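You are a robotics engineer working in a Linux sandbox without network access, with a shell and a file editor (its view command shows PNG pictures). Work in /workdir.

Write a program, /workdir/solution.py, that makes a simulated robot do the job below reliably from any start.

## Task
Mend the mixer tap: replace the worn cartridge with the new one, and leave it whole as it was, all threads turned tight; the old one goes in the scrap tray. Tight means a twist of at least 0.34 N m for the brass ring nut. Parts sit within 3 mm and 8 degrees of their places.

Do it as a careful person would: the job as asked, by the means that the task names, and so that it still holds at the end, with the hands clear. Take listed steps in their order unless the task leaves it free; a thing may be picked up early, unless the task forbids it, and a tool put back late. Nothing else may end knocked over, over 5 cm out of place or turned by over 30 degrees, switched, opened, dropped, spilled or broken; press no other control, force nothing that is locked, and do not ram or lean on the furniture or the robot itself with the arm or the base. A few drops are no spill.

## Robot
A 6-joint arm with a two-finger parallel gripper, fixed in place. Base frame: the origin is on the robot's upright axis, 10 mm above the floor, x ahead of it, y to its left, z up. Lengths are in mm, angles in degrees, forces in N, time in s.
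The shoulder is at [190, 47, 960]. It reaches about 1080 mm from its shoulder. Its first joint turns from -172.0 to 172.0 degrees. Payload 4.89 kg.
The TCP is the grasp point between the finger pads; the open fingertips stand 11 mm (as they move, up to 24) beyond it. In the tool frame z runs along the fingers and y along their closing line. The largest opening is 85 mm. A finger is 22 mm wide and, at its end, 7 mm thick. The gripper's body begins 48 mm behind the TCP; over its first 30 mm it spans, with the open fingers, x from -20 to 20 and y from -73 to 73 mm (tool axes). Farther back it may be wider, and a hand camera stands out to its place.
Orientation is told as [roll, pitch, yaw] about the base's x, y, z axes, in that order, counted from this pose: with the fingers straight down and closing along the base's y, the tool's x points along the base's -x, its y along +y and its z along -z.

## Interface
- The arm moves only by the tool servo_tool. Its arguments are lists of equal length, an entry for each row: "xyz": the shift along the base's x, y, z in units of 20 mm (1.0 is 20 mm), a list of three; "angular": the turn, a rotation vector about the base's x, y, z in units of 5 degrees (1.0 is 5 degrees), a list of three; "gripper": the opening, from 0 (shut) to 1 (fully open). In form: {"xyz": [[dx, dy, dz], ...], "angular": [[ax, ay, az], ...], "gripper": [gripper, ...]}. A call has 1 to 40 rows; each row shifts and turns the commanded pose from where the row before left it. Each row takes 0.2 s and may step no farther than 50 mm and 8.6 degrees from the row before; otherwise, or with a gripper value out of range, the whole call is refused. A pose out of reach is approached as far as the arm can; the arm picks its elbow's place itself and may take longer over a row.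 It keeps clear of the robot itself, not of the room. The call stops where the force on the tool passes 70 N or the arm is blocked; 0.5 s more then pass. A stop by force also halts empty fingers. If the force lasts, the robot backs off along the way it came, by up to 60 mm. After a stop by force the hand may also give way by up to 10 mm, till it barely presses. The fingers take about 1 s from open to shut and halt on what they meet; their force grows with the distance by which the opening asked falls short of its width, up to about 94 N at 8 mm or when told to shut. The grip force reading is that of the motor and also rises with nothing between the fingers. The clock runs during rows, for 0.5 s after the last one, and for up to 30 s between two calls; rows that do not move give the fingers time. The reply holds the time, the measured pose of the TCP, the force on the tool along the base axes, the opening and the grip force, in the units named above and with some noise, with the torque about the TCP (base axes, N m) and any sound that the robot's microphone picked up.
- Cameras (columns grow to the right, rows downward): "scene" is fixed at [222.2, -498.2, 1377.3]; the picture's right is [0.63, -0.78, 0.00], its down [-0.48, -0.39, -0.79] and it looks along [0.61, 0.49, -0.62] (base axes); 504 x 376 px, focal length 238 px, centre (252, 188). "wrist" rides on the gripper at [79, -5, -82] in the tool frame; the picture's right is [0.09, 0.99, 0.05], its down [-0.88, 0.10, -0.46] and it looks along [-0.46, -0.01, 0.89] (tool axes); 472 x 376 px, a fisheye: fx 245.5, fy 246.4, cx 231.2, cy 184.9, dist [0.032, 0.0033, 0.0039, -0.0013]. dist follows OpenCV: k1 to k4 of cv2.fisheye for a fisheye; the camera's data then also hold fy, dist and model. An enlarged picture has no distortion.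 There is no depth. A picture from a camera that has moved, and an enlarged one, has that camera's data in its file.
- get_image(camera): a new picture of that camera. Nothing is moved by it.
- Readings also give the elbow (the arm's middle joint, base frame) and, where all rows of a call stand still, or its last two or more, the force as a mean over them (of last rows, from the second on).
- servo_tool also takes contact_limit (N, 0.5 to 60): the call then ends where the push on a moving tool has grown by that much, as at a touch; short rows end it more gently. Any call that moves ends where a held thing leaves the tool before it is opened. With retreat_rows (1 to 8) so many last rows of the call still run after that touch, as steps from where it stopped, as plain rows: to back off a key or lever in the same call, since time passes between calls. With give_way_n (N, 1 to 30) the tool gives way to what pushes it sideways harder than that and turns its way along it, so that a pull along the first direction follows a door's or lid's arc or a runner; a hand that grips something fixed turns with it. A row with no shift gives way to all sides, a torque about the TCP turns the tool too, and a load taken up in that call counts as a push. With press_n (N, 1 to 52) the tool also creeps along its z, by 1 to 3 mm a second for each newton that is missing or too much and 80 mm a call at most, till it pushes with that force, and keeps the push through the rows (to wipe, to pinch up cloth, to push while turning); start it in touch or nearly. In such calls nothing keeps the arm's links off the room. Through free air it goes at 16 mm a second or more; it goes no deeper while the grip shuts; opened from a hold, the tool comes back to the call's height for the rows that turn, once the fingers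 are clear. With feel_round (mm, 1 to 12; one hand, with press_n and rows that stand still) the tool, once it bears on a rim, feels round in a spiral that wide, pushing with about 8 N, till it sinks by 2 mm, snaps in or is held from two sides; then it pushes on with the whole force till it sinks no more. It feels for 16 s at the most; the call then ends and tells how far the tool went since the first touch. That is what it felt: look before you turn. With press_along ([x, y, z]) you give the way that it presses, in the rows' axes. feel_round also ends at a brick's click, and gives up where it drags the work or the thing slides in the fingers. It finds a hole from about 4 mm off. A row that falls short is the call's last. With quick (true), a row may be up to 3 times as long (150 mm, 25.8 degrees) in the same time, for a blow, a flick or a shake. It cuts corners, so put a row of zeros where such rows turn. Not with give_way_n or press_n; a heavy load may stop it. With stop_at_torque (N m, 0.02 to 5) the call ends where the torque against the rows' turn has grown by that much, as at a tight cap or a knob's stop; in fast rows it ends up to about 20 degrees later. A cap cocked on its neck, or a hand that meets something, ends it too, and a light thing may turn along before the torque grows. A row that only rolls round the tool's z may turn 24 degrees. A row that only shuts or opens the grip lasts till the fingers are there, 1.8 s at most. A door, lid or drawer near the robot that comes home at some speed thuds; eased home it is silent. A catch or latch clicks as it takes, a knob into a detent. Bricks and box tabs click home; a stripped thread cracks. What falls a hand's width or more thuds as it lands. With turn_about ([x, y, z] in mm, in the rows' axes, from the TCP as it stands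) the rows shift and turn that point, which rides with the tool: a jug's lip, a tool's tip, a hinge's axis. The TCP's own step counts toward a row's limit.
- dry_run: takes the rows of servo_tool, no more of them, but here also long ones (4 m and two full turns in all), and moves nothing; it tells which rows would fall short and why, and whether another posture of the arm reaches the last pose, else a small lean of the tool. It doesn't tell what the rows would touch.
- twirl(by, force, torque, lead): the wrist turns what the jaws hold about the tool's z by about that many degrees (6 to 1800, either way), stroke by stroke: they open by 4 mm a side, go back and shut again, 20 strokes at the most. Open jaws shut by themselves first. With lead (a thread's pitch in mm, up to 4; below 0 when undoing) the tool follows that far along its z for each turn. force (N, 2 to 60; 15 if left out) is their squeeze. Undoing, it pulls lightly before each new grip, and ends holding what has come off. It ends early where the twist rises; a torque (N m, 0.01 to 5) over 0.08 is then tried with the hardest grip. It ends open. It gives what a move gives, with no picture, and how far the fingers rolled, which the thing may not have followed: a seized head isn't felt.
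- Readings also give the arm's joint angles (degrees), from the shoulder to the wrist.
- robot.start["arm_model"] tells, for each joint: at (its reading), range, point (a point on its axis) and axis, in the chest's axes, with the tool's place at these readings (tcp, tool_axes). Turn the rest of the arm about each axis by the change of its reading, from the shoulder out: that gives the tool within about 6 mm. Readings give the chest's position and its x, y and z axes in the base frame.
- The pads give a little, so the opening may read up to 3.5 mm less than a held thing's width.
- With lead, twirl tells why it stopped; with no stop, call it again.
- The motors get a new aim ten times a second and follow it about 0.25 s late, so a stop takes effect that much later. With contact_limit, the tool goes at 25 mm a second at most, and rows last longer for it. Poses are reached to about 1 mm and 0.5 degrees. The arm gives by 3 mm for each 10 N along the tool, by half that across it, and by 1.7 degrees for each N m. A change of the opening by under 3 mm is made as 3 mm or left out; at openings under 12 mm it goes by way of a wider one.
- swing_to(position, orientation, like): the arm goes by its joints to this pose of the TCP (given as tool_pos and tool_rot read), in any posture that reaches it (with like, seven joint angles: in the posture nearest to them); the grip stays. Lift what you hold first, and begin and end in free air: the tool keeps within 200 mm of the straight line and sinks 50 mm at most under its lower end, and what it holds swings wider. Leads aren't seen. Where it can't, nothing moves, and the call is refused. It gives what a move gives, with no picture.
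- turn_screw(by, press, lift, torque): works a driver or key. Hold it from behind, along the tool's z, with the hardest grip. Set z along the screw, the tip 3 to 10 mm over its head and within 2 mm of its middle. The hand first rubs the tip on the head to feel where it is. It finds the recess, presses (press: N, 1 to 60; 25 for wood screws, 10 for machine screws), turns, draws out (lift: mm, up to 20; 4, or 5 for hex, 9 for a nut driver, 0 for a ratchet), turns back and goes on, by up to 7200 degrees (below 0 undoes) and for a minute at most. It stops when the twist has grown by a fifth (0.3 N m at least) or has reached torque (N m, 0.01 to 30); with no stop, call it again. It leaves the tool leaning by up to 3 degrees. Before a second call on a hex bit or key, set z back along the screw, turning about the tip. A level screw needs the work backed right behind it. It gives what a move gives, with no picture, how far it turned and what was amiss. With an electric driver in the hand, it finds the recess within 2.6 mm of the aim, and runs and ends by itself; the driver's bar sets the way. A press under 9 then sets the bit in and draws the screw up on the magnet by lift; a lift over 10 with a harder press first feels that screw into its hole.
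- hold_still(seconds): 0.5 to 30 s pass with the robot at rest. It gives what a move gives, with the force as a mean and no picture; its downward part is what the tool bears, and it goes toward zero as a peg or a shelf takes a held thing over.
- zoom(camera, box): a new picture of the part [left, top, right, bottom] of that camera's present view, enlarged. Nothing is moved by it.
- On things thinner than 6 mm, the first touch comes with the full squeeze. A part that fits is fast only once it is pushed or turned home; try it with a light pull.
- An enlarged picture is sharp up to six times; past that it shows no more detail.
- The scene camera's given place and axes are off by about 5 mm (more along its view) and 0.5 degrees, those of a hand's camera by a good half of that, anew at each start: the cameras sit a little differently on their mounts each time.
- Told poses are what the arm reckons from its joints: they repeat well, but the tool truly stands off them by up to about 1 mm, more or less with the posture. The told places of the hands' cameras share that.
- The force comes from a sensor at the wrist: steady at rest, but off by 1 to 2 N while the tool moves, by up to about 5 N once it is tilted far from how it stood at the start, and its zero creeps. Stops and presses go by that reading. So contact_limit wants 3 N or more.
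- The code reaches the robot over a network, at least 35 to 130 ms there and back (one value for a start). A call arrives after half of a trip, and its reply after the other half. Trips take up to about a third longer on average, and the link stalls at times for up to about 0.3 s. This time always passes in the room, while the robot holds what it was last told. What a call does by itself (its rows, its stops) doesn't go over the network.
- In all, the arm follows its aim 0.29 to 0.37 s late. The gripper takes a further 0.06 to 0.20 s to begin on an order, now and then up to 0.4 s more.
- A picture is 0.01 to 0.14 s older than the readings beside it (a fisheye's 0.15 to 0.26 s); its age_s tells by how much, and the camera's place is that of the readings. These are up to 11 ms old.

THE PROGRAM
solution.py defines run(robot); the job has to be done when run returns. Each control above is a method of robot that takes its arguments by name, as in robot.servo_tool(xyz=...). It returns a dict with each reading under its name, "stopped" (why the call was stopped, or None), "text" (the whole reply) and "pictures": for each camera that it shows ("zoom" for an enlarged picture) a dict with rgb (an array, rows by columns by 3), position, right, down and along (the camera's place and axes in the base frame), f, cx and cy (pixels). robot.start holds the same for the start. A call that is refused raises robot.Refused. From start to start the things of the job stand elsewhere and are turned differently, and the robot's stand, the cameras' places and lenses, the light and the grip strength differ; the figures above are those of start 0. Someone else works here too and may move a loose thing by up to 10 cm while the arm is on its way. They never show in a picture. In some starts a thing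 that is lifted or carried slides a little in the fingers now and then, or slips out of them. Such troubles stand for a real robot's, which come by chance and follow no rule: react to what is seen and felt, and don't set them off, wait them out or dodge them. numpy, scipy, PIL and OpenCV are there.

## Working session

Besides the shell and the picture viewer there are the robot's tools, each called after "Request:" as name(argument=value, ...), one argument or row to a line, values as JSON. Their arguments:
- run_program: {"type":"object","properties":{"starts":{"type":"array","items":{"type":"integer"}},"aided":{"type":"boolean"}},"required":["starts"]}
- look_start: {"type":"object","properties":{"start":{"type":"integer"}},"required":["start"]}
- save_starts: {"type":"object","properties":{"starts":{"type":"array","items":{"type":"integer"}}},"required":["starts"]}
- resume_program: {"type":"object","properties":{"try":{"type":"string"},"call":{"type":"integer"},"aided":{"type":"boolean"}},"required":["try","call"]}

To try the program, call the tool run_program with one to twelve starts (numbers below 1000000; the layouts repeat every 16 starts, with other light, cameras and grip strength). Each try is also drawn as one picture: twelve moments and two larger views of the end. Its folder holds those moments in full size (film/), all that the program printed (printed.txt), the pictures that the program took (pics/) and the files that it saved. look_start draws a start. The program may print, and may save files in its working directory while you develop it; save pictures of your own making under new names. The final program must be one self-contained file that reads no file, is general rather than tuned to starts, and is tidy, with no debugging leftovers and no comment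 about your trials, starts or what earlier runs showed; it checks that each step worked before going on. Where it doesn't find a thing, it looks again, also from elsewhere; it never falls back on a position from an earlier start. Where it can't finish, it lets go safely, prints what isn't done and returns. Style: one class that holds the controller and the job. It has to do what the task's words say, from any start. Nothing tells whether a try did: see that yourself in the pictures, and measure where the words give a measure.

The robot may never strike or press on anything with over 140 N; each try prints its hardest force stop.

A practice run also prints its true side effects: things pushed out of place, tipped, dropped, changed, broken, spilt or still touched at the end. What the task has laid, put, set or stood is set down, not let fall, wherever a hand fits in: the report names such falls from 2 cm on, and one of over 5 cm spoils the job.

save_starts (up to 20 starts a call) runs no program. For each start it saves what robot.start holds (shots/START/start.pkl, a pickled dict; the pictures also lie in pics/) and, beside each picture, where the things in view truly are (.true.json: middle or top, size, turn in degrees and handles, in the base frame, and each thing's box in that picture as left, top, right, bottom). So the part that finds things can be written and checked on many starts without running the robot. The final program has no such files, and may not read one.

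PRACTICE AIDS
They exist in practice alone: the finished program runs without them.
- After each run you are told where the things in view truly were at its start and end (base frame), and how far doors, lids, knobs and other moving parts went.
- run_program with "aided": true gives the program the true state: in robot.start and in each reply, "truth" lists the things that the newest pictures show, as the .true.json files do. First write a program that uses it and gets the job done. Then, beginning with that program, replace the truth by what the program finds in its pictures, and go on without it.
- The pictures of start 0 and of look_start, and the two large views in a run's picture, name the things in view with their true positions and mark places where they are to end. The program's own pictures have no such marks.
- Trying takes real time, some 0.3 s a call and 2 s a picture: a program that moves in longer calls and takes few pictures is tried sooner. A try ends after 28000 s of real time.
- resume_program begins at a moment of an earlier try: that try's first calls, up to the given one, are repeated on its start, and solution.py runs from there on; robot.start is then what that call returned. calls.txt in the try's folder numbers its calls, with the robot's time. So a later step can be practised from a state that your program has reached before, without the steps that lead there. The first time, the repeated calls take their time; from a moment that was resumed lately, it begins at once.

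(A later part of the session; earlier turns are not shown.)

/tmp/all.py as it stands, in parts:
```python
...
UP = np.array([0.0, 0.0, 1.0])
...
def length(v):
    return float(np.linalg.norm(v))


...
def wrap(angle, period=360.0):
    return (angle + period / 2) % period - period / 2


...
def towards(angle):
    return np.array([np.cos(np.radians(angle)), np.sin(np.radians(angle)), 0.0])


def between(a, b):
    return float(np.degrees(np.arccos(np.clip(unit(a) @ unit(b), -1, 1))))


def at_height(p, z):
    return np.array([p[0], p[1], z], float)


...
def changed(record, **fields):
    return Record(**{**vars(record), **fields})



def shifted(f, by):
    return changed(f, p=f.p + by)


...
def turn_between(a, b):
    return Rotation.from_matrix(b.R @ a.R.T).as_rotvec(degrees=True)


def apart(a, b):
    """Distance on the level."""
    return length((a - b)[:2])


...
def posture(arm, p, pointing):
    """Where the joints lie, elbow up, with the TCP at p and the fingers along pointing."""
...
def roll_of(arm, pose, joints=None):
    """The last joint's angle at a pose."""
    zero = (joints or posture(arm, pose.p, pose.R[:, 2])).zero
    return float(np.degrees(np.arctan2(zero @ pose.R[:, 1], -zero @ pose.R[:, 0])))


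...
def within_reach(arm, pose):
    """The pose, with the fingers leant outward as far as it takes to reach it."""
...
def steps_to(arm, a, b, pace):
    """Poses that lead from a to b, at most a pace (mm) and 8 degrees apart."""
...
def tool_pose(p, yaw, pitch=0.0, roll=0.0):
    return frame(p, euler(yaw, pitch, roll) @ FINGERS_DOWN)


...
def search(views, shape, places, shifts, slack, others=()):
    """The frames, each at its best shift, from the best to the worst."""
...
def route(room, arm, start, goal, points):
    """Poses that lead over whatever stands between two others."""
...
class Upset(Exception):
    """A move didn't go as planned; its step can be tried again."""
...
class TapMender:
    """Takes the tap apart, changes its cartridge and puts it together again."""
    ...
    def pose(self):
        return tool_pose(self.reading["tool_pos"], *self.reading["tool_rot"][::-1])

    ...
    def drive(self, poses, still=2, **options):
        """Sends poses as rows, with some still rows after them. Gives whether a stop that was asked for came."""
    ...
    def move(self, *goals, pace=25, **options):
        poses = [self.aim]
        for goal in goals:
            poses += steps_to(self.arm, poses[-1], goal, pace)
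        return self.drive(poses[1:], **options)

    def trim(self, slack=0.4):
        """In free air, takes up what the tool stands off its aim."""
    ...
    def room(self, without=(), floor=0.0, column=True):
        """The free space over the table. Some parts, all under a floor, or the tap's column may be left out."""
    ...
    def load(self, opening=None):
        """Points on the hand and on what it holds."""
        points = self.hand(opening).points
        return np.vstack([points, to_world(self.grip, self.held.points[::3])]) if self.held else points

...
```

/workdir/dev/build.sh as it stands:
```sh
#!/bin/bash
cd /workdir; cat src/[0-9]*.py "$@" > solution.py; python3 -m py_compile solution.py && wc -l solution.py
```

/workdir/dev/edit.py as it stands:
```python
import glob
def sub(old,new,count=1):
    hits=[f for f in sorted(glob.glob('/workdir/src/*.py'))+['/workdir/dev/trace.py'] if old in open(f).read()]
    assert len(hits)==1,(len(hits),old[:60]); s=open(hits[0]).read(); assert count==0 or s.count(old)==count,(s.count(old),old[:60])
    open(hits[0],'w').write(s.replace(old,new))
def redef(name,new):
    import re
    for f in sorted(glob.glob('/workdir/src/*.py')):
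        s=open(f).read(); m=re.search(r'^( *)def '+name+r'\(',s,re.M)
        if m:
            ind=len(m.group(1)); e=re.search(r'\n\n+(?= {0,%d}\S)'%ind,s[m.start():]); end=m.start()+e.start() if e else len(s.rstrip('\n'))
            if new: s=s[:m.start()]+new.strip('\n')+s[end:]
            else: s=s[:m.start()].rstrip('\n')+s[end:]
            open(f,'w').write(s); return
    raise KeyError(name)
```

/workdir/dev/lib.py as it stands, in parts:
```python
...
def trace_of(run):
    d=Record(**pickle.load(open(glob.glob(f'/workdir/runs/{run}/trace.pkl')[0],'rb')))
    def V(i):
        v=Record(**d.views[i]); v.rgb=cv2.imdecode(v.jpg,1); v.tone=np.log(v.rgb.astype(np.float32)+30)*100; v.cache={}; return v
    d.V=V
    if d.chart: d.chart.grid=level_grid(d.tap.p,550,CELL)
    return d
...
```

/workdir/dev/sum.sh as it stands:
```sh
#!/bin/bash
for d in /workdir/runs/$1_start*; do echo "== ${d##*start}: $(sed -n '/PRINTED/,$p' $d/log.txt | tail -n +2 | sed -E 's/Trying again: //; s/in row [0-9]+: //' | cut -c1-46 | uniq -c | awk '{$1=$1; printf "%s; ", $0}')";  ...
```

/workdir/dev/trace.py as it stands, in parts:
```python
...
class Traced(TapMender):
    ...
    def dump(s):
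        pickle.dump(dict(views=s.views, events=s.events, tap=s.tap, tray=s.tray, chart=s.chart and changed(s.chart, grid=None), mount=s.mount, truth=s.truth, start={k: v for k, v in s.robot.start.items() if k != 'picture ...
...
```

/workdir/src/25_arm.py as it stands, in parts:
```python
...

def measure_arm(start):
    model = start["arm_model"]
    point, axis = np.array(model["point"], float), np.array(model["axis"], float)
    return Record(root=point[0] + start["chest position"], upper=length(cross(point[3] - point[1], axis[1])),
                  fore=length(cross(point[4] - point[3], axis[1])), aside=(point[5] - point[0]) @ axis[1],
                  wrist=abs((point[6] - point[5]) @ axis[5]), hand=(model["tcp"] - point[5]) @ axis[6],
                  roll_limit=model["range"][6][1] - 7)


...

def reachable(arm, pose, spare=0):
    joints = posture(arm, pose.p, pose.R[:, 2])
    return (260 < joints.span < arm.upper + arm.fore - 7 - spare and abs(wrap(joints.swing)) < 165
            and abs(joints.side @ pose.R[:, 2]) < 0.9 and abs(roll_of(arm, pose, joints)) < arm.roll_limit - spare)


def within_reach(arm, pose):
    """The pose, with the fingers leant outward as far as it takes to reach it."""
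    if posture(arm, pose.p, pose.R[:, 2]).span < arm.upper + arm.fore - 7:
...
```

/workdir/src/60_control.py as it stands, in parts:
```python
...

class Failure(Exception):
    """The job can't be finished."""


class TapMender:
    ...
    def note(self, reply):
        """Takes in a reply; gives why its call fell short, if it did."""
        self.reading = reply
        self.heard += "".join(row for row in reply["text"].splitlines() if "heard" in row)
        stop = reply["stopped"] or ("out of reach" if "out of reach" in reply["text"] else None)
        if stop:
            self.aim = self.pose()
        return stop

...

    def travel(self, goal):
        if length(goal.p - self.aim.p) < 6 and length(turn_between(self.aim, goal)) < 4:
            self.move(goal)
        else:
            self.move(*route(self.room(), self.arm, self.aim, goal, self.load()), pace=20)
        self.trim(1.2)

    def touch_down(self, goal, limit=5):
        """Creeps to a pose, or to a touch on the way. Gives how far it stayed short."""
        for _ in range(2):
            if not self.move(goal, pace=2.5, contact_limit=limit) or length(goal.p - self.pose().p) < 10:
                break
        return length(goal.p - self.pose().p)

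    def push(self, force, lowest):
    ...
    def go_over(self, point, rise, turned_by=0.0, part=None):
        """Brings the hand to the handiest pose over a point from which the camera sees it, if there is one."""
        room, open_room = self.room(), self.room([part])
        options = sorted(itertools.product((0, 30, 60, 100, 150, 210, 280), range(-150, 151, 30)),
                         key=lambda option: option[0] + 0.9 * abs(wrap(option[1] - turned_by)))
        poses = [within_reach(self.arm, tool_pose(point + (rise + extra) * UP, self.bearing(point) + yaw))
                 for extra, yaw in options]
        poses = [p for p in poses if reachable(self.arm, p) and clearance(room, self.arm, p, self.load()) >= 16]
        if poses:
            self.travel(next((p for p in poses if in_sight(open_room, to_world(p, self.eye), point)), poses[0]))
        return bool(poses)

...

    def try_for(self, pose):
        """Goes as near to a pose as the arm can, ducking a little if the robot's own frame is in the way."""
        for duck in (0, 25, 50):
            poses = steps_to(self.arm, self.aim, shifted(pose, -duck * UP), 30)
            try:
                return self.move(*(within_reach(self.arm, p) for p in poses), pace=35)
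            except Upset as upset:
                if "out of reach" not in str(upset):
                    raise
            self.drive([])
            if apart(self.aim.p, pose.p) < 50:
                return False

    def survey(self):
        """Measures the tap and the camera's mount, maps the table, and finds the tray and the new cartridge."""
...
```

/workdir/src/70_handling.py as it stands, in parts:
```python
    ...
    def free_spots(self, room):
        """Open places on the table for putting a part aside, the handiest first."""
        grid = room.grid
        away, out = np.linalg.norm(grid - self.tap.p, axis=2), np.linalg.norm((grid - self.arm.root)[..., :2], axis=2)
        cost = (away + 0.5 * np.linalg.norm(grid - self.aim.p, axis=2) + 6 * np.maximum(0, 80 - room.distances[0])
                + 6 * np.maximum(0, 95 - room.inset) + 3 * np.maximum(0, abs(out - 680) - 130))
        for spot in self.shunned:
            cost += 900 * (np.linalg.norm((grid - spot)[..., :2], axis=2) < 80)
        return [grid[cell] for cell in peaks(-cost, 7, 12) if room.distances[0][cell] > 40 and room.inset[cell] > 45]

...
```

View /workdir/runs/027_start67/film/00_0s.png

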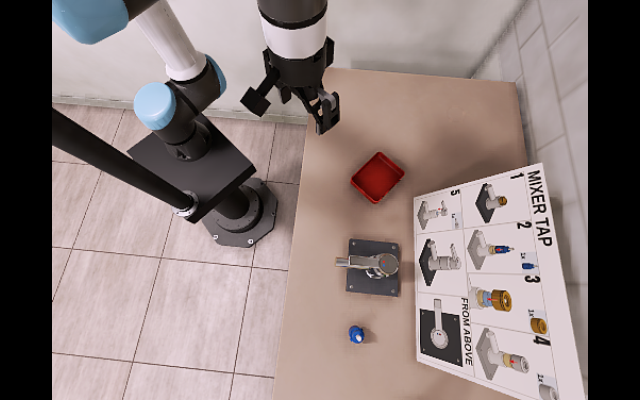

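```bash
cd /workdir && cat > /tmp/e.py <<'E'
exec(open('/workdir/dev/edit.py').read())
sub('''                  roll_limit=model["range"][6][1] - 7)''','''                  roll_limit=model["range"][6][1] - 7, barred=[])''')
redef('reachable','''
def reachable(arm, pose, spare=0):
    """Whether the arm gets to a pose without meeting the ends of its joints or the scene camera's mast."""
    joints = posture(arm, pose.p, pose.R[:, 2])
    return (260 < joints.span < arm.upper + arm.fore - 7 - spare and abs(wrap(joints.swing)) < SWING_LIMIT
            and abs(joints.side @ pose.R[:, 2]) < 0.9 and abs(roll_of(arm, pose, joints)) < arm.roll_limit - spare
            and all(length(joints.head - head) > 30 for head in arm.barred))
''')
sub('''--- arm

def measure_arm''','''--- arm

SWING_LIMIT = 109.0


def measure_arm''')
sub('''class Failure(Exception):''','''class OutOfReach(Upset):
    """The arm fell short of a pose."""


class Failure(Exception):''')
sub('''            if stop:
                raise Upset(stop)
        return False''','''            if stop:
                raise (OutOfReach if "out of reach" in stop else Upset)(stop)
        return False''')
redef('travel','''
    def travel(self, goal):
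        """Goes to a pose over whatever stands between. Where the arm falls short, it backs off and shuns that pose."""
        near = length(goal.p - self.aim.p) < 6 and length(turn_between(self.aim, goal)) < 4
        way = [goal] if near else route(self.room(), self.arm, self.aim, goal, self.load())
        try:
            self.move(*way, pace=20)
        except OutOfReach:
            self.arm.barred.append(posture(self.arm, goal.p, goal.R[:, 2]).head)
            passed = way[:np.argmin([length(pose.p - self.aim.p) for pose in way])]
            self.move(*passed[:-5:-1])
            raise
        self.trim(1.2)
''')
redef('try_for','''
    def try_for(self, pose):
        """Goes as near to a pose as the arm can, ducking a little if the robot's own frame is in the way."""
        for duck in (0, 20, 45):
            goal = shifted(pose, -duck * UP)
            with suppress(OutOfReach):
                if duck and goal.p[2] < self.aim.p[2]:
                    self.move(changed(self.aim, p=at_height(self.aim.p, goal.p[2])))
                self.move(*(within_reach(self.arm, p) for p in steps_to(self.arm, self.aim, goal, 30)), pace=35)
                return
            self.drive([])
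            if apart(self.aim.p, pose.p) < 50:
                return
''')
sub('''                + 6 * np.maximum(0, 95 - room.inset) + 3 * np.maximum(0, abs(out - 680) - 130))''','''                + 6 * np.maximum(0, 95 - room.inset) + 3 * np.maximum(0, abs(out - 680) - 130)
                + 4 * np.maximum(0, self.arm.root[0] + 40 - grid[..., 0]))''')
E
python3 /tmp/e.py && dev/build.sh dev/trace.py && dev/sum.sh 027 | cut -c1-200
```

```text
2059 solution.py
== 62: 1 stopped the held thing left the tool; the comm; 1 the lever has been moved; 1 The tap is mended.; 
 407    = inspect worn cartridge True <[ 612.6 -167.1  728.4] t0 y1 s0.82> v92 ERR [-0.4  0.9  3.3] tilt 0/0 yaw 0
== 63: 1 stopped the held thing left the tool; the comm; 1 The tap is mended.; 
 392    = inspect worn cartridge True <[715.   88.4 693. ] t0 y17 s0.84> v83 ERR [-0.   0.4  4.3] tilt 0/0 yaw 1
== 64: 1 The tap is mended.; 
 393    = inspect worn cartridge True <[816.2   7.1 757.9] t0 y17 s0.83> v81 ERR [0.2 0.1 1.8] tilt 0/0 yaw -0
== 65: 1 The tap is mended.; 
 408    = inspect worn cartridge True <[819.4 -54.9 677.1] t0 y1 s0.86> v82 ERR [0.4 0.1 1.1] tilt 0/0 yaw -1
== 66: 1 The tap is mended.; 
 405    = inspect worn cartridge True <[723.6 -40.9 744. ] t0 y-1 s0.79> v81 ERR [0.6 0.1 3.9] tilt 0/0 yaw -1
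== 67: 16 out of reach; 1 Stopped: it didn't work in several attempts. N; 
 152    = inspect lever raised <[  37.5 -670.6  833. ] t1 y-59 s0.62> v24 ERR [  0.9  -0.1 -25.7] tilt 1/0 yaw -0
== 68: 1 The tap is mended.; 
 409    = inspect worn cartridge True <[483.4 446.7 663.2] t0 y46 s0.82> v81 ERR [ 0.4 -0.3  4.9] tilt 0/0 yaw 0
== 69: 1 The tap is mended.; 
 392    = inspect worn cartridge True <[888.  -10.4 652.8] t0 y16 s0.85> v81 ERR [-0.  -0.4  2.1] tilt 0/0 yaw 0
== 70: 1 The tap is mended.; 
 398    = inspect worn cartridge True <[828.5   1.6 835.8] t0 y-0 s0.84> v81 ERR [0.5 0.6 1.9] tilt 0/0 yaw -0
== 71: 1 The tap is mended.; 
 388    = inspect worn cartridge True <[782.4  10.1 692.8] t0 y1 s0.85> v81 ERR [0.4 0.1 3.1] tilt 0/0 yaw 0
== 72: 1 stopped the held thing left the tool; the comm; 1 The tap is mended.; 
 466    = inspect worn cartridge True <[743.5 -23.6 769.2] t0 y6 s0.84> v107 ERR [-0.5 -0.6  1. ] tilt 0/0 yaw 0
== 73: 1 The tap is mended.; 
 391    = inspect worn cartridge True <[789.2  45.6 643.8] t0 y17 s0.85> v81 ERR [ 0.2 -0.4  0.3] tilt 0/0 yaw 1
```

Request:
run_program(
  starts=[67,51,83,99,115,131,50,82,84,74,75,77],
  aided=true,
)

```text
start 67: the program ran to its end; ended at 1125 s after 558 calls; force stops 0; side effects: none; picture: runs/028_start67/film.png
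truly, at the start (base frame, mm): new cartridge middle [28.0, -814.0, 872.0], turned 175.0 degrees; chrome dome middle [195.0, -736.0, 934.0], turned -140.0 degrees; tap lever middle [173.0, -710.0, 978.0], turned -140.0 degrees; scrap top [405.0, -557.0, 836.0], turned -180.0 degrees; scrap tray middle [405.0, -557.0, 847.0], turned -180.0 degrees
truly, at the end (base frame, mm): chrome dome middle [195.0, -736.0, 934.0], turned -140.0 degrees; tap lever middle [173.0, -710.0, 978.0], turned -140.0 degrees; worn cartridge middle [407.0, -559.0, 855.0], turned -90.0 degrees; scrap top [405.0, -557.0, 836.0], turned -180.0 degrees; leaflet middle [336.0, -908.0, 978.0], turned -140.0 degrees; scrap tray middle [405.0, -557.0, 847.0], turned -180.0 degrees
1 retries; The tap is mended.
calls 558 pics 100 real 1015

start 51: the program ran to its end; ended at 1011 s after 525 calls; force stops 0; side effects: none; picture: runs/028_start51/film.png
truly, at the start (base frame, mm): new cartridge middle [28.0, -814.0, 872.0], turned 175.0 degrees; chrome dome middle [195.0, -736.0, 934.0], turned -140.0 degrees; tap lever middle [173.0, -710.0, 978.0], turned -140.0 degrees; scrap top [405.0, -557.0, 836.0], turned -180.0 degrees
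truly, at the end (base frame, mm): chrome dome middle [195.0, -736.0, 934.0], turned -143.0 degrees; tap lever middle [173.0, -710.0, 978.0], turned -140.0 degrees; worn cartridge middle [409.0, -557.0, 876.0], turned -134.0 degrees; scrap top [405.0, -557.0, 836.0], turned -180.0 degrees; leaflet middle [336.0, -908.0, 978.0], turned -140.0 degrees; scrap tray middle [405.0, -557.0, 847.0], turned -180.0 degrees
0 retries; The tap is mended.
calls 525 pics 83 real 869

start 83: the program ran to its end; ended at 978 s after 506 calls; force stops 0; side effects: none; picture: runs/028_start83/film.png
truly, at the start (base frame, mm): new cartridge middle [28.0, -814.0, 872.0], turned 175.0 degrees; chrome dome middle [195.0, -736.0, 934.0], turned -140.0 degrees; tap lever middle [173.0, -710.0, 978.0], turned -140.0 degrees; scrap top [405.0, -557.0, 836.0], turned -180.0 degrees; scrap tray middle [405.0, -557.0, 847.0], turned -180.0 degrees; hair dye box middle [163.0, -532.0, 921.0], turned 100.0 degrees
truly, at the end (base frame, mm): chrome dome middle [195.0, -736.0, 934.0], turned -141.0 degrees; tap lever middle [173.0, -710.0, 978.0], turned -140.0 degrees; worn cartridge middle [407.0, -556.0, 876.0], turned -105.0 degrees; scrap top [405.0, -557.0, 836.0], turned -180.0 degrees; hair dye box middle [163.0, -532.0, 921.0], turned 100.0 degrees; leaflet middle [336.0, -908.0, 978.0], turned -140.0 degrees; scrap tray middle [405.0, -557.0, 847.0], turned -180.0 degrees
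0 retries; The tap is mended.
calls 506 pics 85 real 856

start 99: the program ran to its end; ended at 989 s after 529 calls; force stops 0; side effects: none; picture: runs/028_start99/film.png
truly, at the start (base frame, mm): new cartridge middle [28.0, -814.0, 872.0], turned 175.0 degrees; chrome dome middle [195.0, -736.0, 934.0], turned -140.0 degrees; tap lever middle [173.0, -710.0, 978.0], turned -140.0 degrees; scrap top [405.0, -557.0, 836.0], turned -180.0 degrees; scrap tray middle [405.0, -557.0, 847.0], turned -180.0 degrees
truly, at the end (base frame, mm): chrome dome middle [195.0, -736.0, 934.0], turned -138.0 degrees; tap lever middle [173.0, -710.0, 978.0], turned -141.0 degrees; worn cartridge middle [407.0, -555.0, 876.0], turned -135.0 degrees; scrap top [405.0, -557.0, 836.0], turned -180.0 degrees; leaflet middle [336.0, -908.0, 978.0], turned -140.0 degrees; scrap tray middle [405.0, -557.0, 847.0], turned -180.0 degrees
0 retries; The tap is mended.
calls 529 pics 83 real 834

start 115: the program ran to its end; ended at 814 s after 355 calls; force stops 0; side effects: none; picture: runs/028_start115/film.png
truly, at the start (base frame, mm): new cartridge middle [28.0, -814.0, 872.0], turned 175.0 degrees; chrome dome middle [195.0, -736.0, 934.0], turned -140.0 degrees; tap lever middle [173.0, -710.0, 978.0], turned -140.0 degrees; scrap top [405.0, -557.0, 836.0], turned -180.0 degrees; hair dye box middle [163.0, -532.0, 921.0], turned 100.0 degrees; scrap tray middle [405.0, -557.0, 847.0], turned -180.0 degrees
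truly, at the end (base frame, mm): new cartridge middle [-53.0, -737.0, 851.0], turned -83.0 degrees; brass ring nut middle [98.0, -821.0, 847.0], turned 63.0 degrees; chrome dome middle [560.0, -637.0, 854.0], turned -138.0 degrees; tap lever middle [35.0, -633.0, 850.0], turned -180.0 degrees; worn cartridge middle [408.0, -556.0, 876.0], turned -165.0 degrees; scrap top [405.0, -557.0, 836.0], turned -180.0 degrees; hair dye box middle [163.0, -532.0, 921.0], turned 100.0 degrees; leaflet middle [336.0, -908.0, 978.0], turned -140.0 degrees; scrap tray middle [405.0, -557.0, 847.0], turned -180.0 degrees
1 retries; Stopped: the new cartridge wasn't found. Not done: fitting the new car
calls 355 pics 112 real 825

start 131: the program ran to its end; ended at 94 s after 69 calls; force stops 0; side effects: none; picture: runs/028_start131/film.png
truly, at the start (base frame, mm): new cartridge middle [28.0, -814.0, 872.0], turned 175.0 degrees; chrome dome middle [195.0, -736.0, 934.0], turned -140.0 degrees; tap lever middle [173.0, -710.0, 978.0], turned -140.0 degrees; scrap top [405.0, -557.0, 836.0], turned -180.0 degrees
truly, at the end (base frame, mm): new cartridge middle [28.0, -814.0, 872.0], turned 175.0 degrees; chrome dome middle [195.0, -736.0, 934.0], turned -140.0 degrees; tap lever middle [173.0, -710.0, 978.0], turned -140.0 degrees; scrap top [405.0, -557.0, 836.0], turned -180.0 degrees; leaflet middle [336.0, -908.0, 978.0], turned -140.0 degrees; scrap tray middle [405.0, -557.0, 847.0], turned -180.0 degrees
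0 retries; Stopped: the tap couldn't be measured. Not done: taking off the lever,
calls 69 pics 19 real 69

start 50: the program ran to its end; ended at 783 s after 371 calls; force stops 0; side effects: none; picture: runs/028_start50/film.png
truly, at the start (base frame, mm): new cartridge middle [848.0, -347.0, 776.0], turned -172.0 degrees; chrome dome middle [728.0, -351.0, 839.0], turned -91.0 degrees; tap lever middle [694.0, -350.0, 883.0], turned -91.0 degrees; scrap top [720.0, -43.0, 741.0], turned -82.0 degrees; scrap tray middle [720.0, -43.0, 751.0], turned -82.0 degrees
truly, at the end (base frame, mm): chrome dome middle [728.0, -351.0, 839.0], turned -91.0 degrees; tap lever middle [694.0, -350.0, 883.0], turned -91.0 degrees; worn cartridge middle [723.0, -42.0, 780.0], turned -90.0 degrees; scrap top [720.0, -43.0, 741.0], turned -82.0 degrees; tropical insect spray can middle [761.0, -551.0, 814.0], turned 119.0 degrees; scrap tray middle [720.0, -43.0, 751.0], turned -82.0 degrees; leaflet middle [1041.0, -367.0, 874.0], turned -101.0 degrees
0 retries; The tap is mended.
calls 371 pics 83 real 671

start 82: the program ran to its end; ended at 1171 s after 522 calls; force stops 0; side effects: none; picture: runs/028_start82/film.png
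truly, at the start (base frame, mm): new cartridge middle [848.0, -346.0, 776.0], turned -172.0 degrees; chrome dome middle [728.0, -351.0, 839.0], turned -91.0 degrees; tap lever middle [694.0, -350.0, 883.0], turned -91.0 degrees; scrap top [720.0, -43.0, 741.0], turned -82.0 degrees; hair dye box middle [540.0, -251.0, 825.0], turned 149.0 degrees
truly, at the end (base frame, mm): chrome dome middle [728.0, -351.0, 839.0], turned -92.0 degrees; tap lever middle [694.0, -349.0, 883.0], turned -92.0 degrees; worn cartridge middle [723.0, -42.0, 780.0], turned -91.0 degrees; scrap top [720.0, -43.0, 741.0], turned -82.0 degrees; hair dye box middle [540.0, -251.0, 825.0], turned 149.0 degrees; scrap tray middle [720.0, -43.0, 751.0], turned -82.0 degrees; leaflet middle [1042.0, -366.0, 874.0], turned -101.0 degrees
2 retries; The tap is mended.
calls 522 pics 123 real 1022

start 84: the program ran to its end; ended at 907 s after 420 calls; force stops 0; side effects: none; picture: runs/028_start84/film.png
truly, at the start (base frame, mm): new cartridge middle [708.0, 91.0, 692.0], turned -11.0 degrees; chrome dome middle [667.0, 307.0, 751.0], turned -47.0 degrees; tap lever middle [644.0, 286.0, 793.0], turned -47.0 degrees; scrap top [482.0, 443.0, 658.0], turned -35.0 degrees; scrap tray middle [482.0, 443.0, 667.0], turned -35.0 degrees
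truly, at the end (base frame, mm): chrome dome middle [667.0, 307.0, 751.0], turned -46.0 degrees; tap lever middle [643.0, 287.0, 793.0], turned -49.0 degrees; worn cartridge middle [481.0, 446.0, 696.0], turned -44.0 degrees; scrap top [482.0, 443.0, 658.0], turned -35.0 degrees; scrap tray middle [482.0, 443.0, 667.0], turned -35.0 degrees; leaflet middle [909.0, 390.0, 776.0], turned -38.0 degrees
0 retries; The tap is mended.
calls 420 pics 83 real 777

start 74: the program ran to its end; ended at 773 s after 394 calls; force stops 0; side effects: none; picture: runs/028_start74/film.png
truly, at the start (base frame, mm): new cartridge middle [848.0, -200.0, 693.0], turned -166.0 degrees; chrome dome middle [793.0, -101.0, 747.0], turned -87.0 degrees; tap lever middle [762.0, -103.0, 786.0], turned -87.0 degrees; scrap top [630.0, 16.0, 662.0], turned -87.0 degrees
truly, at the end (base frame, mm): chrome dome middle [793.0, -101.0, 747.0], turned -89.0 degrees; tap lever middle [762.0, -103.0, 786.0], turned -88.0 degrees; worn cartridge middle [632.0, 18.0, 697.0], turned -91.0 degrees; scrap top [630.0, 16.0, 662.0], turned -87.0 degrees; mint foot cream tube middle [848.0, 51.0, 719.0], turned 159.0 degrees; scrap tray middle [630.0, 16.0, 672.0], turned -87.0 degrees; leaflet middle [1036.0, -124.0, 777.0], turned -101.0 degrees
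0 retries; The tap is mended.
calls 394 pics 84 real 680

start 75: the program ran to its end; ended at 876 s after 415 calls; force stops 0; side effects: none; picture: runs/028_start75/film.png
truly, at the start (base frame, mm): new cartridge middle [785.0, -379.0, 819.0], turned 99.0 degrees; chrome dome middle [821.0, -234.0, 879.0], turned -93.0 degrees; tap lever middle [788.0, -232.0, 922.0], turned -93.0 degrees; scrap top [716.0, 47.0, 784.0], turned -48.0 degrees
truly, at the end (base frame, mm): chrome dome middle [821.0, -234.0, 879.0], turned -92.0 degrees; tap lever middle [788.0, -232.0, 922.0], turned -94.0 degrees; worn cartridge middle [720.0, 50.0, 823.0], turned -89.0 degrees; scrap top [716.0, 47.0, 784.0], turned -48.0 degrees; hair dye box middle [930.0, -433.0, 869.0], turned 157.0 degrees; scrap tray middle [716.0, 47.0, 794.0], turned -48.0 degrees
0 retries; The tap is mended.
calls 415 pics 84 real 756

start 77: the program ran to its end; ended at 916 s after 448 calls; force stops 0; side effects: none; picture: runs/028_start77/film.png
truly, at the start (base frame, mm): new cartridge middle [453.0, -509.0, 764.0], turned -58.0 degrees; chrome dome middle [689.0, -446.0, 820.0], turned -174.0 degrees; tap lever middle [686.0, -415.0, 860.0], turned -174.0 degrees; scrap top [854.0, -346.0, 732.0], turned -150.0 degrees; sage refill soap bottle middle [403.0, -298.0, 830.0], turned 48.0 degrees
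truly, at the end (base frame, mm): chrome dome middle [689.0, -446.0, 820.0], turned -174.0 degrees; tap lever middle [686.0, -415.0, 860.0], turned -173.0 degrees; worn cartridge middle [857.0, -348.0, 768.0], turned -59.0 degrees; scrap top [854.0, -346.0, 732.0], turned -150.0 degrees; sage refill soap bottle middle [403.0, -298.0, 830.0], turned 48.0 degrees; leaflet middle [626.0, -677.0, 854.0], turned 174.0 degrees; scrap tray middle [854.0, -346.0, 742.0], turned -150.0 degrees
1 retries; The tap is mended.
calls 448 pics 87 real 761
```

```bash
cd /workdir; cut -c1-170 runs/028_start131/log.txt | head -40; echo; grep -v ' \. \[' runs/028_start115/log.txt | sed -n '/put_on new/,$p' | cut -c1-170 | head -70
```

```text
   0  survey
   1    . [-226.7 -740.1 1118.9] off [ -87.9 -227.3 -118.8] F [-0.7  0.  -0.3] T [-0.02, -0.1, -0.01] g 85.2 0.1 out of reach out of reach, approached as far as the arm c
   3    . [-226.7 -740.1 1118.9] off [ -87.9 -227.3  -98.8] F [-0.5  0.  -0.2] T [-0.03, -0.06, -0.01] g 85.2 0.1 out of reach out of reach, approached as far as the arm 
   5    . [-226.7 -740.1 1118.9] off [ -87.9 -227.3  -73.8] F [-0.5 -0.2 -0.3] T [0.0, -0.08, -0.01] g 85.2 0.1 out of reach out of reach, approached as far as the arm ca
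   7    . [-226.8 -740.1 1118.9] off [-383.9 -198.7 -118.8] F [-0.6  0.2 -0.1] T [-0.05, -0.09, -0.01] g 85.2 0.1 out of reach out of reach, approached as far as the arm 
   9    . [-226.8 -740.1 1118.9] off [-383.9 -198.7  -98.8] F [-0.6  0.  -0.2] T [-0.04, -0.08, 0.0] g 85.2 0.0 out of reach out of reach, approached as far as the arm ca
  11    . [-226.7 -740.1 1118.9] off [-383.8 -198.7  -73.8] F [-0.5  0.3  0. ] T [-0.06, -0.07, 0.0] g 85.2 0.0 out of reach out of reach, approached as far as the arm ca
  14    . [-224.5 -740.2 1118.7] off [-624.4 -307.8 -119. ] F [-0.6  0.1 -0.6] T [-0.04, -0.08, 0.0] g 85.2 0.0 out of reach out of reach, approached as far as the arm ca
  16    . [-224.5 -740.1 1118.7] off [-624.4 -307.7  -99. ] F [-0.2  0.  -0.7] T [-0.02, -0.04, 0.01] g 85.2 0.1 out of reach out of reach, approached as far as the arm c
  18    . [-224.5 -740.1 1118.7] off [-624.4 -307.7  -74. ] F [-0.4  0.  -0.8] T [-0.02, -0.06, 0.0] g 85.2 0.1 out of reach out of reach, approached as far as the arm ca
  20   = find_tap <[ 166.9 -735.5  851.4] t0 y-51>
  21   . [-224.5 -740.1 1118.7] off [-177.9 -406.7 -172.7] F [-0.3  0.1 -0.6] T [-0.04, -0.05, 0.01] g 85.2 0.0 out of reach out of reach, approached as far as the arm ca
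  23   . [-224.5 -740.1 1118.7] off [-177.9 -406.7 -152.7] F [-0.6  0.3 -0.6] T [-0.06, -0.09, 0.01] g 85.2 0.0 out of reach out of reach, approached as far as the arm ca
  25   . [-224.5 -740.1 1118.7] off [-177.9 -406.7 -127.7] F [-0.7  0.2 -0.4] T [-0.05, -0.11, -0.01] g 85.2 0.1 out of reach out of reach, approached as far as the arm c
  28   . [-224.5 -740.1 1118.7] off [-481.6 -450.9 -172.7] F [-0.4  0.  -0.6] T [-0.03, -0.07, 0.0] g 85.2 0.0 out of reach out of reach, approached as far as the arm can
  30   . [-224.5 -740.1 1118.7] off [-481.6 -450.9 -152.7] F [-0.6  0.  -0.5] T [-0.03, -0.09, 0.01] g 85.2 0.0 out of reach out of reach, approached as far as the arm ca
  32   . [-224.5 -740.1 1118.7] off [-481.6 -450.9 -127.7] F [-0.5  0.1 -0.8] T [-0.04, -0.07, 0.0] g 85.2 0.1 out of reach out of reach, approached as far as the arm can
  38   . [  -1.6 -663.8 1291.2] off [55.1 -7.  -0.2] F [ 0.   0.1 -0.7] T [-0.03, 0.01, -0.02] g 85.2 0.0 out of reach out of reach, approached as far as the arm can: row
  41   . [  -1.3 -663.8 1271.6] off [55.4 -7.   0.2] F [-0.1 -0.2 -0.5] T [-0.02, -0.02, -0.01] g 85.2 0.0 out of reach out of reach, approached as far as the arm can: ro
  44   . [  -2.6 -663.2 1246. ] off [54.1 -6.4 -0.4] F [-0.1 -0.1  0. ] T [-0.01, 0.0, 0.03] g 85.2 0.0 out of reach out of reach, approached as far as the arm can: row 1
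  65   !! survey the tap couldn't be measured
  65  recover
  69  PRINTED
Stopped: the tap couldn't be measured. Not done: taking off the lever, taking off the dome, taking off the ring nut, scrapping the worn cartridge, fitting the new cartrid

 267  put_on new cartridge
 267   find new cartridge
 272     = search_round <[  27.7 -813.9  833.1] t0 y3 s0.72>
 272    = inspect new cartridge True <[  27.8 -814.   833.1] t0 y85 s0.72> v50 ERR [-0.2  0.   0.7] tilt 0/0 yaw 0
 272   = proud inf
 272   offer new cartridge
 272    pick_up new cartridge f
 272     = choose_grasp [<[  27.8 -814.   897.9] t180 y70> 42.3]
 274     = recheck new cartridge True <[  27.6 -813.9  832.9] t0 y86 s0.91> v52 ERR [-0.4  0.1  0.6] tilt 0/0 yaw 1
 276     = touch_down 1.0
 279     = check_grip new cartridge 1.3 <[  26.6 -813.6  846.5] t0 y85 s0.82> v53 ERR [-0.4 -0.5  0.1] tilt 0/0 yaw 0
 280    !! offer stopped in row 6: the held thing left the tool; the commanded pose is now the measured one
 280   !! put_on stopped in row 6: the held thing left the tool; the commanded pose is now the measured one
 280  recover
 283  put_on new cartridge
 283   find new cartridge
 288     = search_round <[ 137.1 -816.7  851.3] t89 y-115 s0.23>
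 288    = inspect new cartridge False None v54 truth [-53.0, -737.0, 851.0] 90
 289    guesses new cartridge
 291     = search_round <[ -14.9 -733.6  850.4] t90 y103 s0.63>
 292     = search_round <[ -14.9 -734.   849.5] t89 y134 s0.51>
 293     = search_round <[ 197.9 -697.   896.2] t142 y175 s0.30>
 294     = search_round <[  -94.6 -1186.1   851.7] t90 y177 s0.43>
 295     = search_round <[ 112.1 -794.8  904.2] t155 y144 s0.52>
 296     = search_round <[ 180.2 -733.3  927.6] t147 y162 s0.52>
 297     = search_round <[ 441.7 -610.7  856.1] t90 y-138 s0.38>
 298     = search_round <[ 193.6 -750.8  980.4] t129 y-47 s0.47>
 298     = search_tap <[ 165.1 -740.9  894.3] t18 y-36 s0.37>
 298    = guesses [<[ -14.9 -733.6  850.4] t90 y103 s0.63> <[ -14.9 -734.   849.5] t89 y134 s0.51>]
 298    = inspect new cartridge False <[ -14.9 -733.6  850.4] t90 y103 s0.63> v65 ERR [-1.3 -1.1 -0.5] tilt 90/90 yaw -84
 298    = inspect new cartridge False <[ -14.9 -734.   849.5] t89 y134 s0.51> v65 ERR [-1.4 -1.2 -1.1] tilt 89/90 yaw -53
 299    guesses new cartridge
 301     = search_round <[ -14.3 -733.5  851.2] t91 y92 s0.53>
 302     = search_round <[ 303.5 -562.6  864.6] t116 y-112 s0.35>
 303     = search_round <[ -14.4 -733.4  851. ] t90 y95 s0.57>
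 304     = search_round <[ 463.7 -690.7  844.5] t65 y90 s0.41>
 305     = search_round <[  38.3 -712.9  894.4] t157 y-132 s0.42>
 306     = search_round <[ 178.1 -745.8  932.9] t177 y-177 s0.36>
 307     = search_round <[ 351.9 -567.8  836.9] t42 y-9 s0.39>
 308     = search_round <[ 163.3 -754.6  960. ] t158 y-137 s0.48>
 308     = search_tap <[ 192.1 -737.9  925.9] t48 y-54 s0.39>
 308    = guesses [<[ -14.4 -733.4  851. ] t90 y95 s0.57> <[ -14.3 -733.5  851.2] t91 y92 s0.53>]
 308    = inspect new cartridge False <[ -14.4 -733.4  851. ] t90 y95 s0.57> v74 ERR [-0.9 -0.7 -0.2] tilt 90/90 yaw 88
 308    = inspect new cartridge False <[ -14.3 -733.5  851.2] t91 y92 s0.53> v74 ERR [-0.8 -0.7 -0.1] tilt 91/90 yaw 85
 309    guesses new cartridge
 311     = search_round <[ -15.4 -732.8  849.6] t90 y-90 s0.63>
 312     = search_round <[ -15.2 -732.9  849.7] t90 y-87 s0.70>
 312    = guesses [<[ -15.2 -732.9  849.7] t90 y-87 s0.70> <[ -15.4 -732.8  849.6] t90 y-90 s0.63>]
 312    = inspect new cartridge False <[ -15.2 -732.9  849.7] t90 y-87 s0.70> v77 ERR [-1.6 -0.4 -1.1] tilt 90/90 yaw 86
 312    = inspect new cartridge False <[ -15.4 -732.8  849.6] t90 y-90 s0.63> v77 ERR [-1.8 -0.1 -1.3] tilt 90/90 yaw 83
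 313    guesses new cartridge
 315     = search_round <[ -15.3 -733.4  849.6] t90 y-86 s0.66>
 316     = search_round <[  155.7 -1150.6   865.4] t108 y95 s0.38>
 317     = search_round <[ -15.3 -733.5  849.3] t90 y-88 s0.68>
 318     = search_round <[ 338.  -543.2  893.8] t135 y-110 s0.31>
 319     = search_round <[ 471.7 -592.   851.3] t90 y148 s0.34>
 320     = search_round <[ 192.6 -728.   921.3] t155 y108 s0.74>
 321     = search_round <[ 416.3 -615.6  854.8] t89 y163 s0.44>
 322     = search_round <[ 188.8 -714.7  972.4] t157 y147 s0.62>
 322     = search_tap <[ 198.2 -739.   924.6] t31 y-44 s0.47>
 322    = guesses [<[ -15.3 -733.5  849.3] t90 y-88 s0.68> <[ -15.3 -733.4  849.6] t90 y-86 s0.66>]
 322    = inspect new cartridge False <[ -15.3 -733.5  849.3] t90 y-88 s0.68> v86 ERR [-1.8 -1.  -1.4] tilt 90/90 yaw 85
 322    = inspect new cartridge False <[ -15.3 -733.4  849.6] t90 y-86 s0.66> v86 ERR [-1.7 -0.9 -1.2] tilt 90/90 yaw 87
 323    guesses new cartridge
 325     = search_round <[ -14.4 -733.2  851.2] t90 y-77 s0.64>
 326     = search_round <[ -14.5 -733.2  850.8] t91 y-73 s0.64>
 327     = search_round <[ 181.1 -682.8  881.6] t143 y149 s0.39>
 328     = search_round <[ 114.9 -795.4  895.4] t143 y129 s0.42>
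 329     = search_round <[  42.5 -678.1  920.5] t170 y139 s0.46>
 330     = search_round <[ 186.1 -732.1  944.7] t174 y-177 s0.49>
```

```bash
cd /workdir && cat src/35_tap.py
```

```text
# --------------------------------------------------------- finding the tap

def level_grid(centre, half, step):
    """Points on the level of the centre, indexed by x, then y."""
    steps = np.arange(-half, half + 1e-6, step)
    return np.stack([*np.meshgrid(steps, steps, indexing="ij"), np.zeros((len(steps),) * 2)], -1) + centre


def laid_flat(view, image, points):
    """An image's values at points of the room, and which of the points are in view."""
    pixels = project(view, points)
    return sample(image, pixels), sample(usable(view), pixels, nearest=True) > 0


def peaks(scores, size, count):
    found = np.argwhere(scores == ndimage.maximum_filter(scores, size))
    return [tuple(i) for i in found[np.argsort(-scores[tuple(found.T)])[:count]]]


def dark_squares(views, centre, half, heights, count):
    """The likeliest places of the tap's dark base plate."""
    step = 7.0
    probes = np.array([[(r, aside, 0) for r in (52, 80)] for aside in (-42, 0, 42)]) / step
    yaws = np.arange(0, 90, 10)
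    layers = []
    for z in heights:
        grid = level_grid(at_height(centre, z), half, step)
        total = np.zeros((len(yaws),) + grid.shape[:2], np.float32)
        for view in views:
            shade, seen = laid_flat(view, smoothed(view, 0.8).max(2), grid)
            shade = np.where(seen, shade, np.nan)
            for k, side in itertools.product(range(len(yaws)), range(4)):
                for pair in np.rint(probes @ euler(yaws[k] + 90 * side).T).astype(int):
                    inner, outer = (np.roll(shade, tuple(-probe[:2]), (0, 1)) for probe in pair)
                    total[k] += np.nan_to_num(np.tanh((outer - inner - 8) / 35))
        layers.append(total.max(0))
    return [at_height(grid[cell], heights[np.argmax(layers, 0)[cell]]) for cell in peaks(np.max(layers, 0), 15, count)]


ROUGH_TAP = (15, 15, 15, 5, 0.03, 0.008)


def adjusted_tap(tap, x):
    return frame(tap.p + x[:3], euler(x[3]) @ tap.R, tap.scale + x[4] + np.array([1, 1, -1]) * x[5])


def fit_tap(views, tap, spread, reaches):
    x, share, _ = fit(lambda y: [(view, WHOLE_TAP, adjusted_tap(tap, y), ()) for view in views], spread, reaches)
    return changed(adjusted_tap(tap, x), score=share)


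def calibrate(views, tap):
    """The tap's frame and size from wrist pictures at several turns, with the error of that camera's mount."""
    def scene(y):
        return [(remounted(view, y[6:]), WHOLE_TAP, adjusted_tap(tap, y), ()) for view in views]

    matches = []
    for view in views:
        shifts = lattice((2 * view.axes[0], 7), (2 * view.axes[1], 7), (4 * view.axes[2], 2))
        seen = fit_tap([view], search([view], WHOLE_TAP, [tap], shifts, 1.2)[0], (4, 4, 4, 0.7, 0.01, 0.004), (2.5, 1.5, 1))
        matches.append(match_edges(view, WHOLE_TAP, seen, 0.8))
    spread = np.array([6, 6, 6, 2, 0.03, 0.01, 3, 3, 4, 0.3, 0.3, 0.3])
    x = solve(scene, matches, spread, solve(scene, matches, spread, np.zeros(12), 3), 0.7)
    x, share, _ = fit(scene, spread, (1.2, 1), x)
    return changed(adjusted_tap(tap, x), score=share), x[6:]


def at_depth(views, view, tap):
    """The tap fitted to one view, then moved along that sight and resized to suit all the views."""
    tap = fit_tap([view], tap, ROUGH_TAP, (5, 3))
    alike = [frame(view.eye + k * (tap.p - view.eye), tap.R, k * tap.scale)
             for k in np.arange(0.86, 1.2, 0.012) / tap.scale[0]]
    tap = search(views, WHOLE_TAP, alike, lattice(((3, 0, 0), 1), ((0, 3, 0), 1)), 2)[0]
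    return fit_tap(views, tap, ROUGH_TAP, (5, 3, 3))


def tap_at(views, square):
    """The best fitting tap on a dark square."""
    def on_square(middle, yaw, size):
        return frame(middle - euler(yaw) @ PLATE_MIDDLE * size, euler(yaw), (size,) * 3)

    depth = unit(square - np.mean([view.eye for view in views], 0))
    turns = [on_square(square, yaw, 1.02) for yaw in range(0, 360, 9)]
    taps = []
    for rough in search(views, WHOLE_TAP, turns, lattice(((7, 0, 0), 3), ((0, 7, 0), 3), (22 * depth, 4)), 4)[:3]:
        near = [on_square(to_world(rough, PLATE_MIDDLE), heading(rough.R[:, 0]) + yaw, size)
                for yaw in (-4, 0, 4) for size in (0.9, 0.96, 1.02, 1.08, 1.14)]
        tap = search(views, WHOLE_TAP, near, lattice(((4, 0, 0), 3), ((0, 4, 0), 3), (12 * depth, 3)), 2)[0]
        taps += [fit_tap(views, tap, ROUGH_TAP, (5, 3, 3))] + [at_depth(views, view, tap) for view in views]
    return max(taps, key=lambda tap: tap.score)
```

```bash
cd /workdir && cat > dev/mast.py <<'E'

def run(robot):
    import pickle
    m = TapMender(robot); out = []; cam = np.array(robot.start["pictures"]["scene"]["position"]); s = np.sign(cam[1])
    for r in (400, 500, 600, 680, 740, 800, 860):
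        for z in (680, 780, 880, 980, 1080):
            bs = np.arange(-80, -138, -1.5) if s < 0 else np.arange(45, 123, 2)
            P = [m.aim] + [tool_pose(at_height(m.arm.root + r * towards(b), z), b) for b in bs]
            rows = list(zip(P, P[1:]))
            try: rep = robot.dry_run(xyz=[((b.p - a.p) / 20).tolist() for a, b in rows], angular=[(turn_between(a, b) / 5).tolist() for a, b in rows], gripper=[1.0] * len(rows))['text']
            except robot.Refused as e: rep = 'REF ' + str(e)
            out.append((r, z, bs, rep))
    pickle.dump((out, cam, m.arm), open('mast.pkl', 'wb'))
    print(cam)
E
dev/build.sh dev/mast.py
```

```text
2000 solution.py
```

Request:
run_program(
  starts=[131,4,11,15],
  aided=true,
)

```text
start 131: the program ran to its end; ended at 5 s after 35 calls; force stops 0; side effects: none; picture: runs/029_start131/film.png
truly, at the start (base frame, mm): new cartridge middle [28.0, -814.0, 872.0], turned 175.0 degrees; chrome dome middle [195.0, -736.0, 934.0], turned -140.0 degrees; tap lever middle [173.0, -710.0, 978.0], turned -140.0 degrees; scrap top [405.0, -557.0, 836.0], turned -180.0 degrees
truly, at the end (base frame, mm): new cartridge middle [28.0, -814.0, 872.0], turned 175.0 degrees; chrome dome middle [195.0, -736.0, 934.0], turned -140.0 degrees; tap lever middle [173.0, -710.0, 978.0], turned -140.0 degrees; scrap top [405.0, -557.0, 836.0], turned -180.0 degrees
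[ 219.1 -650.4 1622.4]

start 4: the program ran to its end; ended at 4 s after 35 calls; force stops 0; side effects: none; picture: runs/029_start4/film.png
truly, at the start (base frame, mm): new cartridge middle [708.0, 91.0, 692.0], turned -11.0 degrees; chrome dome middle [667.0, 307.0, 751.0], turned -47.0 degrees; tap lever middle [644.0, 286.0, 793.0], turned -47.0 degrees; scrap top [482.0, 443.0, 658.0], turned -35.0 degrees
truly, at the end (base frame, mm): new cartridge middle [708.0, 91.0, 692.0], turned -11.0 degrees; chrome dome middle [667.0, 307.0, 751.0], turned -47.0 degrees; tap lever middle [644.0, 286.0, 793.0], turned -47.0 degrees; scrap top [482.0, 443.0, 658.0], turned -35.0 degrees
[  51.   647.4 1280.9]

start 11: the program ran to its end; ended at 4 s after 35 calls; force stops 0; side effects: none; picture: runs/029_start11/film.png
truly, at the start (base frame, mm): new cartridge middle [785.0, -380.0, 819.0], turned 99.0 degrees; chrome dome middle [821.0, -234.0, 879.0], turned -93.0 degrees; tap lever middle [788.0, -232.0, 922.0], turned -93.0 degrees; scrap top [716.0, 47.0, 784.0], turned -48.0 degrees; scrap tray middle [716.0, 47.0, 794.0], turned -48.0 degrees
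truly, at the end (base frame, mm): new cartridge middle [785.0, -380.0, 819.0], turned 99.0 degrees; chrome dome middle [821.0, -234.0, 879.0], turned -93.0 degrees; tap lever middle [788.0, -232.0, 922.0], turned -93.0 degrees; scrap top [716.0, 47.0, 784.0], turned -48.0 degrees; scrap tray middle [716.0, 47.0, 794.0], turned -48.0 degrees
[ 399.3 -498.4 1580. ]

start 15: the program ran to its end; ended at 3 s after 35 calls; force stops 0; side effects: none; picture: runs/029_start15/film.png
truly, at the start (base frame, mm): new cartridge middle [774.0, -302.0, 720.0], turned 25.0 degrees; chrome dome middle [771.0, -157.0, 776.0], turned -87.0 degrees; tap lever middle [739.0, -159.0, 815.0], turned -87.0 degrees; scrap top [711.0, 86.0, 689.0], turned -68.0 degrees
truly, at the end (base frame, mm): new cartridge middle [774.0, -302.0, 720.0], turned 25.0 degrees; chrome dome middle [771.0, -157.0, 776.0], turned -87.0 degrees; tap lever middle [739.0, -159.0, 815.0], turned -87.0 degrees; scrap top [711.0, 86.0, 689.0], turned -68.0 degrees
[ 401.5  497.5 1469.5]
```

```bash
cd /workdir && dev/build.sh dev/trace.py; cat > /tmp/a.py <<'E'
exec(open('/workdir/dev/lib.py').read())
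import re
for s in (131,4):
    out,cam,arm=pickle.load(open(f'/workdir/runs/029_start{s}/mast.pkl','rb'))
    print(out[17][3][:900]); print()
E
python3 /tmp/a.py
```

```text
2059 solution.py
would fall short: row 1, 2, 3, 4, 5, 6, 7, 8, 9, 10, 11, 12, 13, 14, 15, 16, 17, 18, 19, 20, 21, 22, 23, 24, 25, 26, 27, 28, 29, 30, 31, 32, 33, 34, 35, 36, 37, 38, 39 (row 1: the arm would meet the robot's body; short by 471.0 mm and 79.0 degrees; another posture of the arm reaches the last pose)

every row is in reach
```

```bash
cd /workdir && cat > /tmp/a.py <<'E'
exec(open('/workdir/dev/lib.py').read())
import re
for s in (131,11,4,15):
    out,cam,arm=pickle.load(open(f'/workdir/runs/029_start{s}/mast.pkl','rb')); M=np.array([-100,170*np.sign(cam[1]),0]); print(s)
    for r,z,bs,t in out:
        m=re.search(r'\(row (\d+): ([^;]*)',t)
        if not m or int(m.group(1))==1: continue
        k=int(m.group(1))-1; b=(bs[k]+bs[k-1])/2; j=posture(arm,at_height(arm.root+r*towards(b),z),-UP)
        print('  ',r,z,'swing %.0f'%j.swing,'elbow',j.elbow,'d %.0f'%apart(j.elbow,M),'perp %.0f'%((M-arm.root)@j.side),'head-cam %.0f'%length(j.head-cam),m.group(2)[-12:])
d=trace_of('028_start131'); print(d.start['elbow'],d.start['joint angles'],d.start['tool_pos'],d.start['tool_rot']); j=posture(arm,np.array(d.start['tool_pos']),-UP); print(j.elbow,j.wrist)
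E
python3 /tmp/a.py
```

```text
131
   800 1080 swing -120 elbow [ -92.6 -260.2 1259.4] d 91 perp -52 head-cam 544 robot's body
11
   400 680 swing -111 elbow [ -24.6 -222.5 1312.2] d 92 perp -89 head-cam 751 robot's body
   400 780 swing -109 elbow [  26.4  -96.  1372.7] d 146 perp -95 head-cam 659 robot's body
   400 880 swing -108 elbow [  64.3   13.3 1384.8] d 246 perp -100 head-cam 571 robot's body
   400 980 swing -106 elbow [  83.4   79.9 1376.8] d 310 perp -106 head-cam 488 robot's body
   400 1080 swing -106 elbow [  91.5  107.6 1370. ] d 337 perp -106 head-cam 420 robot's body
   500 680 swing -116 elbow [ -53.7 -235.4 1295.2] d 80 perp -70 head-cam 785 robot's body
   500 780 swing -108 elbow [   7.4 -159.3 1350.6] d 108 perp -99 head-cam 666 robot's body
   500 880 swing -114 elbow [  25.6  -76.3 1376.7] d 157 perp -76 head-cam 618 robot's body
   500 980 swing -114 elbow [  49.8  -22.7 1384.3] d 210 perp -76 head-cam 548 robot's body
   500 1080 swing -114 elbow [  62.2    4.7 1385. ] d 238 perp -76 head-cam 489 robot's body
   600 680 swing -121 elbow [ -90.7 -254.4 1265.4] d 85 perp -51 head-cam 843 robot's body
   600 780 swing -113 elbow [ -29.8 -210.  1318.5] d 81 perp -80 head-cam 720 robot's body
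   600 880 swing -109 elbow [   6.7 -158.  1351. ] d 107 perp -97 head-cam 616 robot's body
   600 980 swing -110 elbow [  18.4 -113.5 1367.5] d 131 perp -92 head-cam 557 robot's body
   600 1080 swing -113 elbow [  22.2  -88.6 1374. ] d 147 perp -80 head-cam 523 robot's body
   680 780 swing -116 elbow [ -61.  -247.1 1284.1] d 86 perp -69 head-cam 774 robot's body
   680 880 swing -113 elbow [ -29.4 -209.5 1318.9] d 81 perp -80 head-cam 683 robot's body
   680 980 swing -110 elbow [  -6.2 -180.8 1339. ] d 94 perp -92 head-cam 595 robot's body
   680 1080 swing -110 elbow [  -0.3 -164.8 1347.2] d 100 perp -92 head-cam 541 robot's body
   740 780 swing -124 elbow [-114.  -256.3 1251.2] d 87 perp -37 head-cam 866 robot's body
   740 880 swing -117 elbow [ -62.1 -243.1 1286.7] d 82 perp -67 head-cam 744 robot's body
   740 980 swing -114 elbow [ -38.4 -224.6 1307.3] d 82 perp -78 head-cam 661 robot's body
   740 1080 swing -114 elbow [ -34.7 -216.1 1313.6] d 80 perp -78 head-cam 612 robot's body
   800 880 swing -125 elbow [-120.8 -259.4 1244.1] d 92 perp -34 head-cam 851 robot's body
   800 980 swing -120 elbow [ -91.1 -257.8 1262.4] d 88 perp -52 head-cam 760 robot's body
   800 1080 swing -120 elbow [ -92.6 -260.4 1259.4] d 91 perp -52 head-cam 719 robot's body
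4
   400 980 swing 84 elbow [  51.9  -83.  1376.7] d 295 perp 176 head-cam 280 robot's body
   400 1080 swing 72 elbow [  26.1 -107.  1369.8] d 304 perp 204 head-cam 251 robot's body
15
   400 980 swing 84 elbow [  51.9  -82.8 1376.8] d 295 perp 176 head-cam 515 robot's body
   400 1080 swing 72 elbow [  26.2 -106.9 1370. ] d 304 perp 204 head-cam 397 robot's body
[-91.2, -266.9, 1254.1] [-120.9, 46.2, 0.0, 28.2, 74.3, 89.9, -120.9] [-227.4, -741.5, 1117.7] [0.0, -0.1, 0.0]
[ -97.2 -262.9 1254.6] [-291.1 -586.9 1359.8]
```

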